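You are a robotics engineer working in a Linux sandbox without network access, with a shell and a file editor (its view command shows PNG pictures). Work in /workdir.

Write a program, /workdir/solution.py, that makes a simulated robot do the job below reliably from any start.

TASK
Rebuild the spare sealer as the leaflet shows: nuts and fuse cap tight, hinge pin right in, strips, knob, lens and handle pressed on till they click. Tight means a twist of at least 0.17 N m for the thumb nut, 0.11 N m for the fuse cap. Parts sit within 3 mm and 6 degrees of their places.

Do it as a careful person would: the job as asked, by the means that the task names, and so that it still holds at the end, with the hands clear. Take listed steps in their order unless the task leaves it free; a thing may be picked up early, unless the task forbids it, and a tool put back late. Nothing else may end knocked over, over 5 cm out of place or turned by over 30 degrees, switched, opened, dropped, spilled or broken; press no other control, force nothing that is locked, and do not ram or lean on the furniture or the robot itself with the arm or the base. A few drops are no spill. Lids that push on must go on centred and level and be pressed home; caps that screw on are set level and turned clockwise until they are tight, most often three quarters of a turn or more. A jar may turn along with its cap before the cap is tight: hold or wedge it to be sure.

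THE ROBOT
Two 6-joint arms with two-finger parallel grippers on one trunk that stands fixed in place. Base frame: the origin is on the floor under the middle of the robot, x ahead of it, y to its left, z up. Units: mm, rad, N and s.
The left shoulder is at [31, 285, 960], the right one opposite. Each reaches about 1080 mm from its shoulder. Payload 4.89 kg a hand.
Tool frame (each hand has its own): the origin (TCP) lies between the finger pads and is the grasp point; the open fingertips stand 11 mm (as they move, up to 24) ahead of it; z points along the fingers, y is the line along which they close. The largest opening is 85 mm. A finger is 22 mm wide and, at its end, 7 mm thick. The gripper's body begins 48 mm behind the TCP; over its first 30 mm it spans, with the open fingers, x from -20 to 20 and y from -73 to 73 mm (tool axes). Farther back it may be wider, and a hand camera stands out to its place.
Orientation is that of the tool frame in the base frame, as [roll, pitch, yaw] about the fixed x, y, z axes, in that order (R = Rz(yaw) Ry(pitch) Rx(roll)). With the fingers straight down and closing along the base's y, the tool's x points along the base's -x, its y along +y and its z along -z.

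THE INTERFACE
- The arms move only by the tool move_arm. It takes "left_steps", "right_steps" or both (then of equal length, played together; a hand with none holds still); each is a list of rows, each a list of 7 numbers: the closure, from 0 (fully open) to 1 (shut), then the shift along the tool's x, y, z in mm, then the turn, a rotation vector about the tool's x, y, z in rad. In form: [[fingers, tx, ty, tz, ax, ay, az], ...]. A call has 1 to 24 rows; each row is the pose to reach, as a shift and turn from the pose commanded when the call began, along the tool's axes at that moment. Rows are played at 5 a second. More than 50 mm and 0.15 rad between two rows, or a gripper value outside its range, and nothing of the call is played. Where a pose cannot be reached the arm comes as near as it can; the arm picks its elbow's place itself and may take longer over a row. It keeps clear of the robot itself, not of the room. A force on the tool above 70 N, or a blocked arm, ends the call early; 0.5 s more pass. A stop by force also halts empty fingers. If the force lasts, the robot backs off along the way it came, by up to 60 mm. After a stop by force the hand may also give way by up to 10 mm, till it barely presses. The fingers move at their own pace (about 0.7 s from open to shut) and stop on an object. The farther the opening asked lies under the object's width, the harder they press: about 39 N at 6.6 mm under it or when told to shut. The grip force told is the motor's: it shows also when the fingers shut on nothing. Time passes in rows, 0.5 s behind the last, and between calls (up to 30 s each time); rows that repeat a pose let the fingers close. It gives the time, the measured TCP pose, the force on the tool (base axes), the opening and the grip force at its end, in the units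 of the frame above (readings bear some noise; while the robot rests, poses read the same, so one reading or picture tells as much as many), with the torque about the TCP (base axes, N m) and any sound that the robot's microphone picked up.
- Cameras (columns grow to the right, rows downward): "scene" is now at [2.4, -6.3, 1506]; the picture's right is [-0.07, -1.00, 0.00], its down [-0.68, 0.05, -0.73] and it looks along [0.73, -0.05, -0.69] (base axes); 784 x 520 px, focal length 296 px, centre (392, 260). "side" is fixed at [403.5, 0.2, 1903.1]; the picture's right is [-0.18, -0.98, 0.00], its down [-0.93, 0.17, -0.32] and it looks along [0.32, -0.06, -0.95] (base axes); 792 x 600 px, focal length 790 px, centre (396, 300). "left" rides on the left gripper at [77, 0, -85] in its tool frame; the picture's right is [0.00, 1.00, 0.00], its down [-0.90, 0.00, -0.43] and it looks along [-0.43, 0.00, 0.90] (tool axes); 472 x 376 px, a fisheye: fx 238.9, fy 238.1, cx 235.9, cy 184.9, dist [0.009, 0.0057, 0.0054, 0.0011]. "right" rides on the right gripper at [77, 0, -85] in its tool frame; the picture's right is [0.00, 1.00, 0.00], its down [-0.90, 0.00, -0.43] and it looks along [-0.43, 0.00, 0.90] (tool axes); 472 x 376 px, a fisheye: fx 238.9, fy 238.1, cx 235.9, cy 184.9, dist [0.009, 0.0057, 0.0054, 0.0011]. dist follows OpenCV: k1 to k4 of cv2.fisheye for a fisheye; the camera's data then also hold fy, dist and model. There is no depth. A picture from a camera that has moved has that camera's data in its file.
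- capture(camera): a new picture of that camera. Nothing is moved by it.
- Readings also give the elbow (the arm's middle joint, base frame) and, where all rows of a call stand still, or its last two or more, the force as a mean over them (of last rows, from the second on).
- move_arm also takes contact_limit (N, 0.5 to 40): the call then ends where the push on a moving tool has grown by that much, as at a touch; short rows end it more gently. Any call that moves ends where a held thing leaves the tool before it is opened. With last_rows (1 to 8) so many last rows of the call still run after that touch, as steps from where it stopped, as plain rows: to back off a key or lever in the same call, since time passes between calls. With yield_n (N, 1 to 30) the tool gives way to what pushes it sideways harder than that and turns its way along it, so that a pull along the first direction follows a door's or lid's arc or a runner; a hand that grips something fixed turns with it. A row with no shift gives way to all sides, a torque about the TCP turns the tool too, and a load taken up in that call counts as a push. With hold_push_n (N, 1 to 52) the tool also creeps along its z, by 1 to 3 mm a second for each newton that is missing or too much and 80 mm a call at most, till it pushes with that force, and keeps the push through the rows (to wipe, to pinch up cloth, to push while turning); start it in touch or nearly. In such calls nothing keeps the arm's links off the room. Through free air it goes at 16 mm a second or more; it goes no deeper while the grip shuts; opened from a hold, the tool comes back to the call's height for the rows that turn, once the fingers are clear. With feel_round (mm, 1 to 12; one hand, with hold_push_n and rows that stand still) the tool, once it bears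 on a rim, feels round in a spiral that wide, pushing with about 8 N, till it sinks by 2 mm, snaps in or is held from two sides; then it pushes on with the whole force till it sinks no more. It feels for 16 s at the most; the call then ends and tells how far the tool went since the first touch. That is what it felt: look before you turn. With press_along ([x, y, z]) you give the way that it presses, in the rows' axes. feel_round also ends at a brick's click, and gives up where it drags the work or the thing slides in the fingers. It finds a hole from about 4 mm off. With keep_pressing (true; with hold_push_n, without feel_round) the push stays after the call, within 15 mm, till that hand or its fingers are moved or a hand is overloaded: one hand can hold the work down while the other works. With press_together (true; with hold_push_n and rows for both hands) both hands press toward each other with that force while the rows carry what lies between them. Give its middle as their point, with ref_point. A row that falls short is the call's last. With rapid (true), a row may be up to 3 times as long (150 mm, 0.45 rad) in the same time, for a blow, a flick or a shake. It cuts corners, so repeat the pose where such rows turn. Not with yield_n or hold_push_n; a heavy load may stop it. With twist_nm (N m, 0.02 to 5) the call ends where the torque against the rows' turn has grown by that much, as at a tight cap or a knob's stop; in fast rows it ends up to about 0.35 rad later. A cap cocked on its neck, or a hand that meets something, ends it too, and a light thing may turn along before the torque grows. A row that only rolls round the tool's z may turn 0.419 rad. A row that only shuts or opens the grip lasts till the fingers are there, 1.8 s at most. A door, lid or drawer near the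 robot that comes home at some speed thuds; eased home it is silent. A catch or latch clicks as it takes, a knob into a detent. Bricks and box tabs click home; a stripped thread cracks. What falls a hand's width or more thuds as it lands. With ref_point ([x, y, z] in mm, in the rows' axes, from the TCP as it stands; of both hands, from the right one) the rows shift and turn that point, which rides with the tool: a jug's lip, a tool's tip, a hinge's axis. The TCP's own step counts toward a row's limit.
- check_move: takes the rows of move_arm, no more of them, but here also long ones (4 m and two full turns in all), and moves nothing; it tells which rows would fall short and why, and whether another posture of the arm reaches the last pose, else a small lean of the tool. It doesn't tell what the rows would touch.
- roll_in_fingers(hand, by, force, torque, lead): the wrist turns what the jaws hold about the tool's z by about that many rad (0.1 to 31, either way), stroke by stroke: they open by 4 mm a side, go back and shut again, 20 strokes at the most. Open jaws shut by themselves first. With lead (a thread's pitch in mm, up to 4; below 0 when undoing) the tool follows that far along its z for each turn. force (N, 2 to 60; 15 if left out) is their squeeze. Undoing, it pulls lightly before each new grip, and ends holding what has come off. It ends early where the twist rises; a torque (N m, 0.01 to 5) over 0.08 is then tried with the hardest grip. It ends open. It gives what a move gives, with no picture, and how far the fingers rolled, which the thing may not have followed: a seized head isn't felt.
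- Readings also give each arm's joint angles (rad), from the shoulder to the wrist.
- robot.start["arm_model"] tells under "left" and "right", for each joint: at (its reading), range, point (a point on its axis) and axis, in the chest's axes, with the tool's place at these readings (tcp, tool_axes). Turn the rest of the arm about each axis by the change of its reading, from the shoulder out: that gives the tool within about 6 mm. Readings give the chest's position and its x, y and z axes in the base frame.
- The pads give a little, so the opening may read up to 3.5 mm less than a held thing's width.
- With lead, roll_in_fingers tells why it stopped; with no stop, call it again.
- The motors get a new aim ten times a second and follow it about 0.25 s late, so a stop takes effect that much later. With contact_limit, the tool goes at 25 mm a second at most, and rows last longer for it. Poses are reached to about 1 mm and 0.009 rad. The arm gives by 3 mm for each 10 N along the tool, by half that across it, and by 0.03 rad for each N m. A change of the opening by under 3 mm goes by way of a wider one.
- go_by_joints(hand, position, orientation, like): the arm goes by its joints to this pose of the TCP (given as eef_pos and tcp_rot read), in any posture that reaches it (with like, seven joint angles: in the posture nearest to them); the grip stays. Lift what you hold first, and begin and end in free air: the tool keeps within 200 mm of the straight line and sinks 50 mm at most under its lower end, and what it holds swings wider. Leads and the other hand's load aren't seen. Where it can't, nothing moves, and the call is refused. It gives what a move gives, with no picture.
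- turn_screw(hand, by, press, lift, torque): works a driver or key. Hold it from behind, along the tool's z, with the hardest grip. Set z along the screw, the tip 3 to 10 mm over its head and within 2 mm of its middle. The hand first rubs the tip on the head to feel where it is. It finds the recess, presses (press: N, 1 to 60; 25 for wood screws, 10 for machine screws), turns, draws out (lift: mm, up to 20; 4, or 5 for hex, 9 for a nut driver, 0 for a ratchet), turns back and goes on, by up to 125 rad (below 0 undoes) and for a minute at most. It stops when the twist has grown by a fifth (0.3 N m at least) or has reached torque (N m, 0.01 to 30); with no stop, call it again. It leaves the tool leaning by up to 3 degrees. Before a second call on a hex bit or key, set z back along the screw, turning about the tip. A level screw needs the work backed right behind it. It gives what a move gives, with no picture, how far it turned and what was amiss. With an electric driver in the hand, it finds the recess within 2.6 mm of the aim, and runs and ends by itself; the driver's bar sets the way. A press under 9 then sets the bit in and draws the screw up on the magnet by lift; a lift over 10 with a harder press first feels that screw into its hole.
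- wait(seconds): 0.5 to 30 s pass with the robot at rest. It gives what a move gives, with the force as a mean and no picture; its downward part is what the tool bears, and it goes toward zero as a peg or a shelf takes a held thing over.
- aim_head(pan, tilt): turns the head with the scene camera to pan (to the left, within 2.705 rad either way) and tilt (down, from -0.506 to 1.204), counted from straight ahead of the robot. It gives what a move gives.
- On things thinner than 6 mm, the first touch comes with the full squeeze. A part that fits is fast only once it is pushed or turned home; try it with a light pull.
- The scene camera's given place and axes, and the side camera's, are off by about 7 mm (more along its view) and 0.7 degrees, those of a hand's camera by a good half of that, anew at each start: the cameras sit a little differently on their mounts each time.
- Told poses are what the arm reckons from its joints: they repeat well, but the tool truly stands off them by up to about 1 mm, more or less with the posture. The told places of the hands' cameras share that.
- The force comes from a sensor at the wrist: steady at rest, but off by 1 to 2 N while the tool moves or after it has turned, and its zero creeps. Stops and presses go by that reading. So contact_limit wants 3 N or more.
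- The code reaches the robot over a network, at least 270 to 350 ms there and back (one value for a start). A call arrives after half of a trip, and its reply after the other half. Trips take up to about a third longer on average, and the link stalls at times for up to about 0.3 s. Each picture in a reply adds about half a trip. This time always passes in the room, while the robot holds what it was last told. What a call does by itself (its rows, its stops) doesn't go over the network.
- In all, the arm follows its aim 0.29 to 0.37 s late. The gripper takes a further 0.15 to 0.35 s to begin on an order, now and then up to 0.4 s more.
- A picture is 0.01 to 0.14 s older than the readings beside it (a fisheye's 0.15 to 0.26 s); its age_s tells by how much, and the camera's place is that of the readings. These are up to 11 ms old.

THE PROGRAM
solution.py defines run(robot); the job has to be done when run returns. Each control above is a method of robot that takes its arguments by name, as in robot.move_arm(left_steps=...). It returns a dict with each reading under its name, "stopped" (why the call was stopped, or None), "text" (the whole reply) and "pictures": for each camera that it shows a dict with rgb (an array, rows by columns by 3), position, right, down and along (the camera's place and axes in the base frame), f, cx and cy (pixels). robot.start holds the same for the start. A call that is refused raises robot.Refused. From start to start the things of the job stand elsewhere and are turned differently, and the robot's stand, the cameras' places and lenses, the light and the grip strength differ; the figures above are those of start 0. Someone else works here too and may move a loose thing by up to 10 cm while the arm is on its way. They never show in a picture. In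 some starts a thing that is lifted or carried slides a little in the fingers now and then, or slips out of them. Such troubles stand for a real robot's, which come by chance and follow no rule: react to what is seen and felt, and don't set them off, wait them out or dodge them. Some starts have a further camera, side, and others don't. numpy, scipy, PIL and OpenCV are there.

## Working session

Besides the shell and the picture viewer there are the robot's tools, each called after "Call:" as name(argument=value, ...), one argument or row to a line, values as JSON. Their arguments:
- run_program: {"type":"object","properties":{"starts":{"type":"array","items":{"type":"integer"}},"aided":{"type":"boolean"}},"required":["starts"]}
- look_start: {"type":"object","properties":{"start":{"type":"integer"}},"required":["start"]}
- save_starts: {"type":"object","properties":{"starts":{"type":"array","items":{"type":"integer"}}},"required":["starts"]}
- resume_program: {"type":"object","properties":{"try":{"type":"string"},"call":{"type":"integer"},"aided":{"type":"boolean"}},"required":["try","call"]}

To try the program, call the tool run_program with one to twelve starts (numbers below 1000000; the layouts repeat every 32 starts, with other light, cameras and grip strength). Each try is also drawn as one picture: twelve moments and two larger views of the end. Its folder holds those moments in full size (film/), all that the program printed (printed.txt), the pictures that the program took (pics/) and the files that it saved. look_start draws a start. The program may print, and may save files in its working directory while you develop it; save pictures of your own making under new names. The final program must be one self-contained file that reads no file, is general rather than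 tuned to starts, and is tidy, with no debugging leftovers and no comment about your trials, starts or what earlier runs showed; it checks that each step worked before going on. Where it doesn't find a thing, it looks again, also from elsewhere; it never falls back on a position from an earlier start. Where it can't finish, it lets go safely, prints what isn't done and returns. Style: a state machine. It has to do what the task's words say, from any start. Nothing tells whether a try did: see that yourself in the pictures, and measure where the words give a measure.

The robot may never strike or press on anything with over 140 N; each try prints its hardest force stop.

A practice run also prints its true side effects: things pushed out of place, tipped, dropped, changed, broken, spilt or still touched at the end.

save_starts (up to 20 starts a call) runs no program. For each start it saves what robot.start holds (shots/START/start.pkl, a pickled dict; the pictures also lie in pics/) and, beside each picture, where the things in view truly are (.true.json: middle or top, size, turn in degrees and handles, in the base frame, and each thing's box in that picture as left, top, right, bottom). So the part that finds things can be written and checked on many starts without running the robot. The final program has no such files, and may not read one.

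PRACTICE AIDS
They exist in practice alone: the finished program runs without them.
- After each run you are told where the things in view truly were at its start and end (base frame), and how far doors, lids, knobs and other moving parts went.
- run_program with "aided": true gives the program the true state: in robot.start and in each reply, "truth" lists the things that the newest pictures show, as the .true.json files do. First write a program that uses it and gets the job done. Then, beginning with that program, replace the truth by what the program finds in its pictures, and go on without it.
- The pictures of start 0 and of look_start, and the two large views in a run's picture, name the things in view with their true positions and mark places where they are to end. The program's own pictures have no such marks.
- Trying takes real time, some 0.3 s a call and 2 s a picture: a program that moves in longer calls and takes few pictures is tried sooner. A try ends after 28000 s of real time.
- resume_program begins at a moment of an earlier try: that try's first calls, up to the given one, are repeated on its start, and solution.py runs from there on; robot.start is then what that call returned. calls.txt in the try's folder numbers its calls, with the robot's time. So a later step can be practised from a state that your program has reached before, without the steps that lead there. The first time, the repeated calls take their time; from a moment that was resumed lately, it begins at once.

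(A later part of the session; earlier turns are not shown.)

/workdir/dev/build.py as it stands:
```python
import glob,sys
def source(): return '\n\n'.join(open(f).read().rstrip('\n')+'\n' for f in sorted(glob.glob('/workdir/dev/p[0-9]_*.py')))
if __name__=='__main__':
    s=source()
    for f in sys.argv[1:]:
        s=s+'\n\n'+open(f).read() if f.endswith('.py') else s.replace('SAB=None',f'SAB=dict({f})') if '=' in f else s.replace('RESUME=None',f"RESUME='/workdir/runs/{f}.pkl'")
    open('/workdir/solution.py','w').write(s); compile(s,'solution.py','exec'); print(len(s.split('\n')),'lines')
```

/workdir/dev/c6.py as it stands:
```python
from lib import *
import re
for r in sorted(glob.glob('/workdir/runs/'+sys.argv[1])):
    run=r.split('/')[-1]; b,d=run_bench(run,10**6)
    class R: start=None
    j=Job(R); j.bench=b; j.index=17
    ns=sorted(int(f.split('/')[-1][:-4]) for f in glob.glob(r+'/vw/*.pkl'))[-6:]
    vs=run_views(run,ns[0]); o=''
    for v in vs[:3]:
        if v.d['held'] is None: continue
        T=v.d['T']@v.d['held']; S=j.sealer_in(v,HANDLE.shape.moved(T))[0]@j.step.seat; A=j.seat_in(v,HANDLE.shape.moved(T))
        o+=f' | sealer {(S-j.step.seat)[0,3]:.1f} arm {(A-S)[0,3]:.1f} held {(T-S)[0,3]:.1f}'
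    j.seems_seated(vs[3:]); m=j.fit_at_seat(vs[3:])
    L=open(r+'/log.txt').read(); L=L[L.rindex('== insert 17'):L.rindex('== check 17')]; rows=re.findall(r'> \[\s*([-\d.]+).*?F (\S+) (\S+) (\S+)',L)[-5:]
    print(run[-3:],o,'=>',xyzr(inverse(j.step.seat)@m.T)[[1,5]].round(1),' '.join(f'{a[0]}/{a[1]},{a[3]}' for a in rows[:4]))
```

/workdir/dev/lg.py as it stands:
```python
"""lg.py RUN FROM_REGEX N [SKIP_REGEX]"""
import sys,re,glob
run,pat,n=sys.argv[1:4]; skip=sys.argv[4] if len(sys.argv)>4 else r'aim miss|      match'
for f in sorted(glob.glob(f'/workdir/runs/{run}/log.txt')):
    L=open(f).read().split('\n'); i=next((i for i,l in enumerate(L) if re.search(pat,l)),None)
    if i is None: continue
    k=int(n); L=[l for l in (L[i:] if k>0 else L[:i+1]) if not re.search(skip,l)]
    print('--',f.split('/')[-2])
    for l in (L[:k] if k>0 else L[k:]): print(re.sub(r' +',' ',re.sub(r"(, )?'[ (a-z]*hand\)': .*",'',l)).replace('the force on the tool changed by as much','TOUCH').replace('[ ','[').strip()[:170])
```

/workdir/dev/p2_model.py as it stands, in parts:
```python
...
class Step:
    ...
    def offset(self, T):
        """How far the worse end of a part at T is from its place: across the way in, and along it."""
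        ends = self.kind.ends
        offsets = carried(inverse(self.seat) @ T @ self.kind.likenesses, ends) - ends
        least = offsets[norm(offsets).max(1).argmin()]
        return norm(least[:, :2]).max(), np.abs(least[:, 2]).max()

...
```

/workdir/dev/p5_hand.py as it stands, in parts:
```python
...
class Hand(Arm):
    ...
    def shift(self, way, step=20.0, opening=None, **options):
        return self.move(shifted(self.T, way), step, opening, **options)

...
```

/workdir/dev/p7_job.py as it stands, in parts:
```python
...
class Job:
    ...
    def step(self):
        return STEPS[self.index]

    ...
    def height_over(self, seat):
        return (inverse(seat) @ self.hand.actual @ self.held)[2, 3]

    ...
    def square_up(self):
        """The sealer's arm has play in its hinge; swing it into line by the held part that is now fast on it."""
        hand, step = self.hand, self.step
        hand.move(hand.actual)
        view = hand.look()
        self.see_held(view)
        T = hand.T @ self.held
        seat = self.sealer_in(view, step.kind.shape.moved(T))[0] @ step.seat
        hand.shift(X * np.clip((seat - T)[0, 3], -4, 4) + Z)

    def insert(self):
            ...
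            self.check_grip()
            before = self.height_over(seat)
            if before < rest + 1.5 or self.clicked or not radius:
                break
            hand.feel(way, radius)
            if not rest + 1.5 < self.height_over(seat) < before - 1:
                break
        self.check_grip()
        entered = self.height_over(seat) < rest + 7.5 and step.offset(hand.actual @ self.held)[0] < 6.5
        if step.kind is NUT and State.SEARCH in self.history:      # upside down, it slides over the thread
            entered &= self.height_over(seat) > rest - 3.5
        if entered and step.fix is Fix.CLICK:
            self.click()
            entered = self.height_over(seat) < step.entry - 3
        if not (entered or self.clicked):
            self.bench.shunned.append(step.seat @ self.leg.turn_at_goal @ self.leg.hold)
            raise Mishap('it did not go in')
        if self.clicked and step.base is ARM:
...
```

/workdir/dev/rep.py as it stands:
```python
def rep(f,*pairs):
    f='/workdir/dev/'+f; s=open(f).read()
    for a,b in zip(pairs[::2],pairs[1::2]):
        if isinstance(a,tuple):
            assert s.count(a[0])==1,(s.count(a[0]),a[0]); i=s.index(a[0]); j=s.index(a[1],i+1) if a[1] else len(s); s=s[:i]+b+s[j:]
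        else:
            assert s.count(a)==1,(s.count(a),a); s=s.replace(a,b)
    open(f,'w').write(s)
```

```bash
cd /workdir/dev; python3 - <<'EOF'
from rep import rep
rep('p7_job.py',
'''        hand.shift(X * np.clip((seat - T)[0, 3], -4, 4) + Z)
''',
'''        for way in (Z * 3, X * np.clip((seat - T)[0, 3], -4, 4), -Z * 2.5):
            hand.shift(way)
''',
'''"""The sealer's arm has play in its hinge; swing it into line by the held part that is now fast on it."""''',
'''"""The sealer's arm has play in its hinge: by the part now fast on it, ease it off its buffer and into line."""''')
EOF
cd ..; python3 dev/sm.py '026_start156' '^15 ' 900; python3 dev/lg.py 026_start164 '== insert 15' 36 'aim miss|      match|capture' | cut -c1-140;  python3 dev/lg.py 026_start166 '== insert 16' 48 'aim miss|      match|capture' | cut -c1-140; for s in 157 162 164; do grep "== plan 17" runs/026_start$s/log.txt; done
```

```text
-- 026_start156 finish 16 t1890.3 call838 cpu171
15 arm #598 r0 SLIP !right hand was held up: stopped in row 1 F(z39 t31/0 e6) r2 !fingers did not get it F(z29 t68/67 e2) r9 !fingers did not get it F(z29 t59/59 e1) r7 !fingers did not get it F(z29 t59/58 e2) r7 !fingers met something on way down F(z29 t59/58 e2) r7 H(-1,10,3d) o37 o12 feel o-6 C4(2.4,1.4)52
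-- 026_start164
== insert 15 spare sealer arm t1098.4 call504 cpu68
#505 t1103 r16 > [29.7 8.3 152.7] F -1.1 0.0 -3.2 M 0.03 -0.15 -0.02 g 30.1 41.2
HELD [0.28 0.08 0.55] [0.04 -0.58 0.14]
SEAT [0.24 -0.04 -0.14] 0.04
#507 t1104 r1 conta8 > [30.5 9.7 149.5] F 0.3 -0.3 -3.9 M 0.08 0.04 0.01 g 30.1 40.7
HELD [0.19 -0.07 0.28] [0.01 -0.2 0.05]
SEAT [0.04 0.28 -0.04] 0.04
#509 t1106 r1 conta8 > [30.7 9.5 148.2] F -0.3 0.2 -3.4 M 0.0 -0.03 0.0 g 30.1 40.7
OVER [0.32 0.67 36.77 -0.03 0.03 -0.01]
#510 t1110 r21 conta4 > [30. 10.2 125.5] F -0.3 -0.1 -4.0 M 0.07 -0.03 -0.01 g 30.1 40.9 row 14: TOUCH
OVER [-0.38 -0.03 14.07 -0.03 0.03 -0.01]
#511 t1130 r2 hold_8 feel_3 > [30.1 12.8 109.8] F 5.1 7.6 2.6 M 0.04 0.1 0.9 g 30.1 40.5 {' first touch': [-0.1, 3.0, 0.1]}
#512 t1131 r1 > [31.8 13. 110.1] F 2.2 2.8 2.9 M 0.22 0.11 0.73 g 30.1 41.0
OVER [-2.95 1.76 -1.32 -0. -0.27 -1.58]
OVER [-2.95 1.76 -1.32 -0. -0.27 -1.58]
spare sealer arm: it did not go in
== recover 15 spare sealer arm t1130.7 call512 cpu68
#513 t1132 r1 > [31.7 13. 110.1] F 2.3 2.6 2.6 M 0.23 0.12 0.77 g 30.1 41.0
OVER [-3.24 1.7 -1.36 -0. -0.27 -1.54]
#514 t1135 r12 conta30 > [29.4 13. 124.3] F 0.3 -0.1 -10.7 M -0.24 -0.27 0.2 g 30.4 40.1 row 12: TOUCH
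== insert 15 spare sealer arm t1135.0 call514 cpu68
#515 t1137 r6 > [29.1 12.2 147.4] F 4.0 5.5 -26.9 M 0.11 -0.05 -0.07 g 30.1 40.4
HELD [1.09 -0.18 20.68] [-0.04 -5.35 -0.2 ]
SEAT [0.2 0.1 0.16] 0.06
STOP stopped in row 5 (right hand): the held thing left the tool; the commanded pose is now the measured one
#517 t1139 r6 conta8 > [30.4 11.3 176.9] F 0.2 0.4 -0.1 M -0.06 0.02 0.02 g 0.0 33.0 row 5: the held thing left the tool; the command
spare sealer arm: it slipped out of the fingers
== recover 15 spare sealer arm t1139.4 call517 cpu68
#518 t1140 r1 > [29.8 10.9 175.8] F 0.0 0.7 0.1 M -0.1 0.01 0.01 g 0.0 32.8
#519 t1142 r1 > [29.8 10.9 175.7] F 0.0 0.9 -0.2 M -0.12 0.02 0.01 g 6.1 0.0
#520 t1144 r1 > [29.8 10.9 175.7] F 0.1 0.9 -0.2 M -0.12 0.03 0.02 g 6.1 0.0
== plan 15 spare sealer arm t1143.5 call520 cpu68
== search 15 spare sealer arm t1143.5 call520 cpu68
#521 t1148 r11 > [-5.3 -17.3 183.5] F 1.3 -4.5 1.6 M 0.62 0.23 -0.04 g 85.1 0.1
#523 t1151 r10 > [42.1 56.3 175. ] F 2.0 -9.7 2.9 M 1.31 0.44 0.19 g 85.1 0.0
#525 t1157 r21 > [30.9 -27.4 185.1] F 0.3 2.5 0.0 M -0.38 0.04 0.02 g 85.1 0.0
-- 026_start166
== insert 16 hinge pin t1386.6 call587 cpu103
#588 t1392 r21 > [-67.8 -160.3 107.5] F 4.3 0.1 2.8 M -0.04 0.73 -0.09 g 15.5 43.9
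HELD [2.03 -0.13 5.05] [0.01 -2. 0.04]
SEAT [-0.34 0.26 0.21] 0.03
#590 t1394 r3 conta8 > [-63.4 -159.8 115.3] F -0.4 -0.4 -0.5 M 0.05 -0.08 0.01 g 15.5 43.9
HELD [-0.06 -0.18 -0.2 ] [0.02 -0.19 0.05]
SEAT [0.06 0.05 -0.05] 0.07
#592 t1396 r1 conta8 > [-60.1 -159.6 115.4] F 0.0 -0.5 0.0 M 0.05 0.02 0.02 g 15.5 43.2
OVER [0.24 0.24 51.91 -0.01 0.01 -0.03]
#593 t1399 r22 conta4 > [-48.1 -159.9 115.2] F -0.8 0.2 -0.2 M 0.0 0.04 0.01 g 15.5 44.2 row 8: TOUCH
OVER [0.04 0.01 39.91 -0.01 0.01 -0.03]
#594 t1416 r2 hold_8 feel_3 > [-46.3 -160.4 112. ] F -7.5 -1.2 1.0 M -0.06 -0.05 -0.11 g 15.5 43.6 {' first touch': [1.5, -0.5, -3.3]}
#595 t1418 r1 > [-46.4 -160.1 111.9] F -0.9 -0.4 0.3 M 0.03 0.01 0.01 g 15.5 44.0
OVER [-3.39 -0.21 38.26 -0.15 0.12 -0.33]
OVER [-3.39 -0.21 38.26 -0.15 0.12 -0.33]
#596 t1419 r16 conta4 > [-46.4 -160.1 111.9] F -0.8 0.3 -0.2 M -0.03 0.03 -0.01 g 15.5 44.3 row 3: TOUCH
OVER [-3.39 -0.21 38.26 -0.15 0.12 -0.33]
#597 t1432 r2 hold_8 feel_3 > [-8.4 -155.9 121.7] F -1.8 0.8 0.3 M -0.06 -0.08 -0.03 g 15.5 44.0 row 2: it sank and bears again, or is held 
OVER [9.34 3.75 -0.82 -0.14 -2.46 0.04]
OVER [9.34 3.75 -0.82 -0.14 -2.46 0.04]
hinge pin: it did not go in
== recover 16 hinge pin t1432.3 call597 cpu103
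#598 t1434 r1 > [-8.4 -155.9 121.7] F -0.7 0.6 -0.1 M -0.08 -0.08 -0.03 g 15.5 43.5
OVER [9.28 3.8 -0.88 -0.07 -2.46 0.04]
#599 t1438 r15 conta30 > [-67.1 -155.3 121.3] F 0.5 0.2 -0.3 M 0.0 0.07 0.01 g 15.5 43.7
== insert 16 hinge pin t1437.5 call599 cpu103
#600 t1440 r8 > [-66. -160.1 115.3] F 0.2 -0.5 0.2 M 0.08 0.04 0.03 g 15.5 44.0
HELD [0.6 -0.08 0.42] [0. -0. -0.01]
SEAT [-0.26 -0.12 0.12] 0.05
#602 t1442 r2 conta8 > [-62.2 -160. 115.3] F -0.2 0.2 -0.8 M -0.05 -0.03 -0.02 g 15.5 44.1
HELD [0.21 0.04 0.09] [-0. -0.07 -0.01]
SEAT [0.02 -0.32 0.03] 0.09
#604 t1444 r1 conta8 > [-59.8 -160. 116.4] F 0.0 0.0 0.1 M 0.03 0.01 0.01 g 15.5 43.5
OVER [0.4 0.17 52.28 -0.02 0.01 -0. ]
#605 t1449 r23 conta4 > [-22.5 -160.1 117.6] F 0.2 0.3 1.2 M -0.06 -0.02 0.0 g 15.5 43.6 row 22: TOUCH
OVER [1.6 0.07 14.98 -0.02 0.01 -0. ]
#606 t1471 r2 hold_8 feel_3 > [-7.2 -161. 121.7] F -7.0 0.7 -2.0 M 0.05 0.21 0.0 g 15.5 44.0 {' first touch': [3.4, -1.2, 3.5]}
#607 t1472 r1 > [-7.5 -162. 122.7] F 0.0 0.1 -0.8 M 0.01 0.04 0.0 g 15.5 43.7
OVER [5.45 -2.69 0.52 -0.1 1.16 1.58]
OVER [5.45 -2.69 0.52 -0.1 1.16 1.58]
hinge pin: it did not go in
== recover 16 hinge pin t1472.3 call607 cpu104
#608 t1474 r1 > [-7.5 -162.1 122.8] F 0.3 0.0 -1.3 M -0.01 0.06 0.0 g 15.5 44.1
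OVER [5.57 -3.11 0.5 -0.01 1.16 1.59]
#609 t1478 r15 conta30 > [-64.7 -161.5 122.3] F -0.1 -0.3 0.4 M 0.04 0.0 0.01 g 15.5 43.1
== set_down 16 hinge pin t1477.6 call609 cpu105
#610 t1482 r11 > [-84.8 -259.6 74.8] F -0.3 0.1 0.9 M -0.01 -0.01 0.0 g 15.5 43.9
HELD [-0.08 -0.68 -0.17] [0.05 -0.14 0.14]
== plan 17 handle t1440.9 call684 cpu80
== plan 17 handle t1265.2 call574 cpu70
== plan 17 handle t1251.8 call567 cpu82
```

```bash
cd /workdir/dev; python3 - <<'EOF'
from rep import rep
rep('p7_job.py',
'''        entered = self.height_over(seat) < rest + 7.5 and step.offset(hand.actual @ self.held)[0] < 6.5
''',
'''        in_line = step.offset(hand.actual @ self.held)[0] < 6 + step.kind.shape.radius / 40
        entered = in_line and self.height_over(seat) < rest + 7.5
''')
EOF
cd ..; ls runs/026_start157/st | sort -n | tail -4 | tr '\n' ' '; python3 dev/build.py dev/e_debug.py 026_start157/st/684
```

```text
666.pkl 684.pkl 709.pkl 716.pkl 2555 lines
```

Call:
resume_program(
  try="026_start157",
  call=684,
  aided=true,
)

```text
start 157: the program ran to its end; ended at 1526 s after 35 calls; force stops 0; side effects: none; picture: runs/027_start157/film.png
truly, at the start (base frame, mm): ceramic bush middle [629.0, -500.0, 747.0], turned 145.0 degrees; ceramic bush middle [1005.0, -503.0, 747.0], turned -165.0 degrees; insulating bar middle [740.0, -110.0, 765.0], turned -90.0 degrees; heating element middle [702.0, -110.0, 761.0], turned -90.0 degrees; glass cloth cover middle [849.0, 160.0, 749.0], turned 0.0 degrees; timer module middle [687.0, 165.0, 757.0], turned -9.0 degrees; cartridge fuse middle [644.0, -388.0, 759.0], turned -55.0 degrees; rubber buffer middle [781.0, -160.0, 761.0], turned 142.0 degrees; spare sealer arm middle [650.0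, -111.0, 776.0], turned -90.0 degrees; hinge pin middle [679.0, -440.0, 757.0], turned -90.0 degrees; thumb nut middle [767.0, -343.0, 746.0], turned 141.0 degrees; thumb nut middle [880.0, -452.0, 746.0], turned -99.0 degrees; clamp strip middle [866.0, 233.0, 753.0], turned -4.0 degrees; clamp strip middle [931.0, 304.0, 753.0], turned 155.0 degrees; timer knob middle [789.0, -546.0, 749.0], turned -27.0 degrees; fuse cap middle [869.0, -564.0, 754.0], turned 173.0 degrees
truly, at the end (base frame, mm): ceramic bush middle [892.0, -215.0, 797.0], turned -111.0 degrees; ceramic bush middle [893.0, 25.0, 797.0], turned -76.0 degrees; insulating bar middle [893.0, -96.0, 797.0], turned -90.0 degrees; heating element middle [893.0, -95.0, 807.0], turned -90.0 degrees; glass cloth cover middle [894.0, -95.0, 799.0], turned 90.0 degrees; timer module middle [826.0, -10.0, 807.0], turned -90.0 degrees; cartridge fuse middle [826.0, -110.0, 809.0], turned -36.0 degrees; rubber buffer middle [893.0, 66.0, 811.0], turned 73.0 degrees; spare sealer arm middle [893.0, -101.0, 834.0], turned -90.0 degrees; hinge pin middle [889.0, -270.0, 829.0], turned -90.0 degrees; thumb nut middle [893.0, -215.0, 816.0], turned 177.0 degrees; thumb nut middle [893.0, 25.0, 816.0], turned -87.0 degrees; clamp strip middle [914.0, -95.0, 805.0], turned 90.0 degrees; clamp strip middle [872.0, -95.0, 805.0], turned 90.0 degrees; timer knob middle [829.0, -10.0, 825.0], turned 13.0 degrees; fuse cap middle [825.0, -110.0, 818.0], turned 160.0 degrees
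```

```bash
cd /workdir; python3 dev/build.py dev/e_debug.py 026_start164/st/567
```

```text
2555 lines
```

Call:
resume_program(
  try="026_start164",
  call=567,
  aided=true,
)

```text
start 164: the program ran to its end; ended at 1332 s after 35 calls; force stops 0; side effects: none; picture: runs/028_start164/film.png
truly, at the start (base frame, mm): ceramic bush middle [768.0, -358.0, 747.0], turned -112.0 degrees; ceramic bush middle [719.0, -501.0, 747.0], turned -104.0 degrees; insulating bar middle [773.0, 135.0, 761.0], turned 95.0 degrees; heating element middle [706.0, -100.0, 761.0], turned -93.0 degrees; glass cloth cover middle [852.0, 184.0, 749.0], turned 12.0 degrees; timer module middle [679.0, 198.0, 757.0], turned 55.0 degrees; cartridge fuse middle [848.0, -345.0, 759.0], turned 66.0 degrees; rubber buffer middle [963.0, -142.0, 761.0], turned -7.0 degrees; spare sealer arm middle [650.0, -62.0, 776.0], turned -90.0 degrees; hinge pin middle [646.0, -362.0, 746.0], turned -153.0 degrees; thumb nut middle [771.0, -283.0, 746.0], turned -159.0 degrees; thumb nut middle [959.0, -404.0, 746.0], turned -99.0 degrees; clamp strip middle [937.0, 278.0, 753.0], turned -1.0 degrees; clamp strip middle [863.0, 348.0, 753.0], turned 169.0 degrees; timer knob middle [759.0, -457.0, 749.0], turned -100.0 degrees; fuse cap middle [849.0, -412.0, 754.0], turned -79.0 degrees
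truly, at the end (base frame, mm): ceramic bush middle [893.0, -166.0, 797.0], turned -13.0 degrees; ceramic bush middle [894.0, 75.0, 797.0], turned -23.0 degrees; insulating bar middle [893.0, -45.0, 797.0], turned -90.0 degrees; heating element middle [893.0, -45.0, 807.0], turned 90.0 degrees; glass cloth cover middle [894.0, -46.0, 799.0], turned 90.0 degrees; timer module middle [825.0, 39.0, 807.0], turned -90.0 degrees; cartridge fuse middle [825.0, -61.0, 809.0], turned 86.0 degrees; rubber buffer middle [894.0, 116.0, 811.0], turned 39.0 degrees; spare sealer arm middle [893.0, -52.0, 834.0], turned -90.0 degrees; hinge pin middle [888.0, -221.0, 829.0], turned -90.0 degrees; thumb nut middle [893.0, -165.0, 816.0], turned -117.0 degrees; thumb nut middle [893.0, 75.0, 816.0], turned -78.0 degrees; clamp strip middle [914.0, -45.0, 805.0], turned 90.0 degrees; clamp strip middle [872.0, -45.0, 805.0], turned 90.0 degrees; timer knob middle [828.0, 39.0, 825.0], turned -69.0 degrees; fuse cap middle [825.0, -60.0, 818.0], turned -104.0 degrees
```

```bash
cd /workdir; ls -dt runs/* | head -2; cd dev; for r in $(ls -t ../runs | head -2); do python3 c6.py $r; done
```

```text
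runs/028_start164
runs/027_start157
164  | sealer 0.2 arm -2.5 held -0.2 | sealer 0.2 arm -2.6 held -2.4 | sealer 0.2 arm -1.8 held -2.5 => [-0.8  0.3] 27.7/-0.2,-3.4 29.8/-1.3,-3.4 29.3/-0.6,0.2 30.3/-0.4,0.1
157  | sealer -0.2 arm 3.4 held 0.1 | sealer 0.2 arm 3.7 held 3.2 | sealer 0.1 arm 2.3 held 3.6 => [ 0.1 -0.4] 33.5/-0.4,-1.3 30.2/1.2,-2.4 30.5/0.5,1.3 30.3/-0.3,-0.2
```

```bash
cd /workdir; awk 'length>120' dev/p?_*.py; python3 dev/build.py && python3 -c "import solution" && cp solution.py dev/clean_029.py && mkdir -p dev/bak7 && cp dev/p?_*.py dev/bak7
```

```text
2440 lines
```

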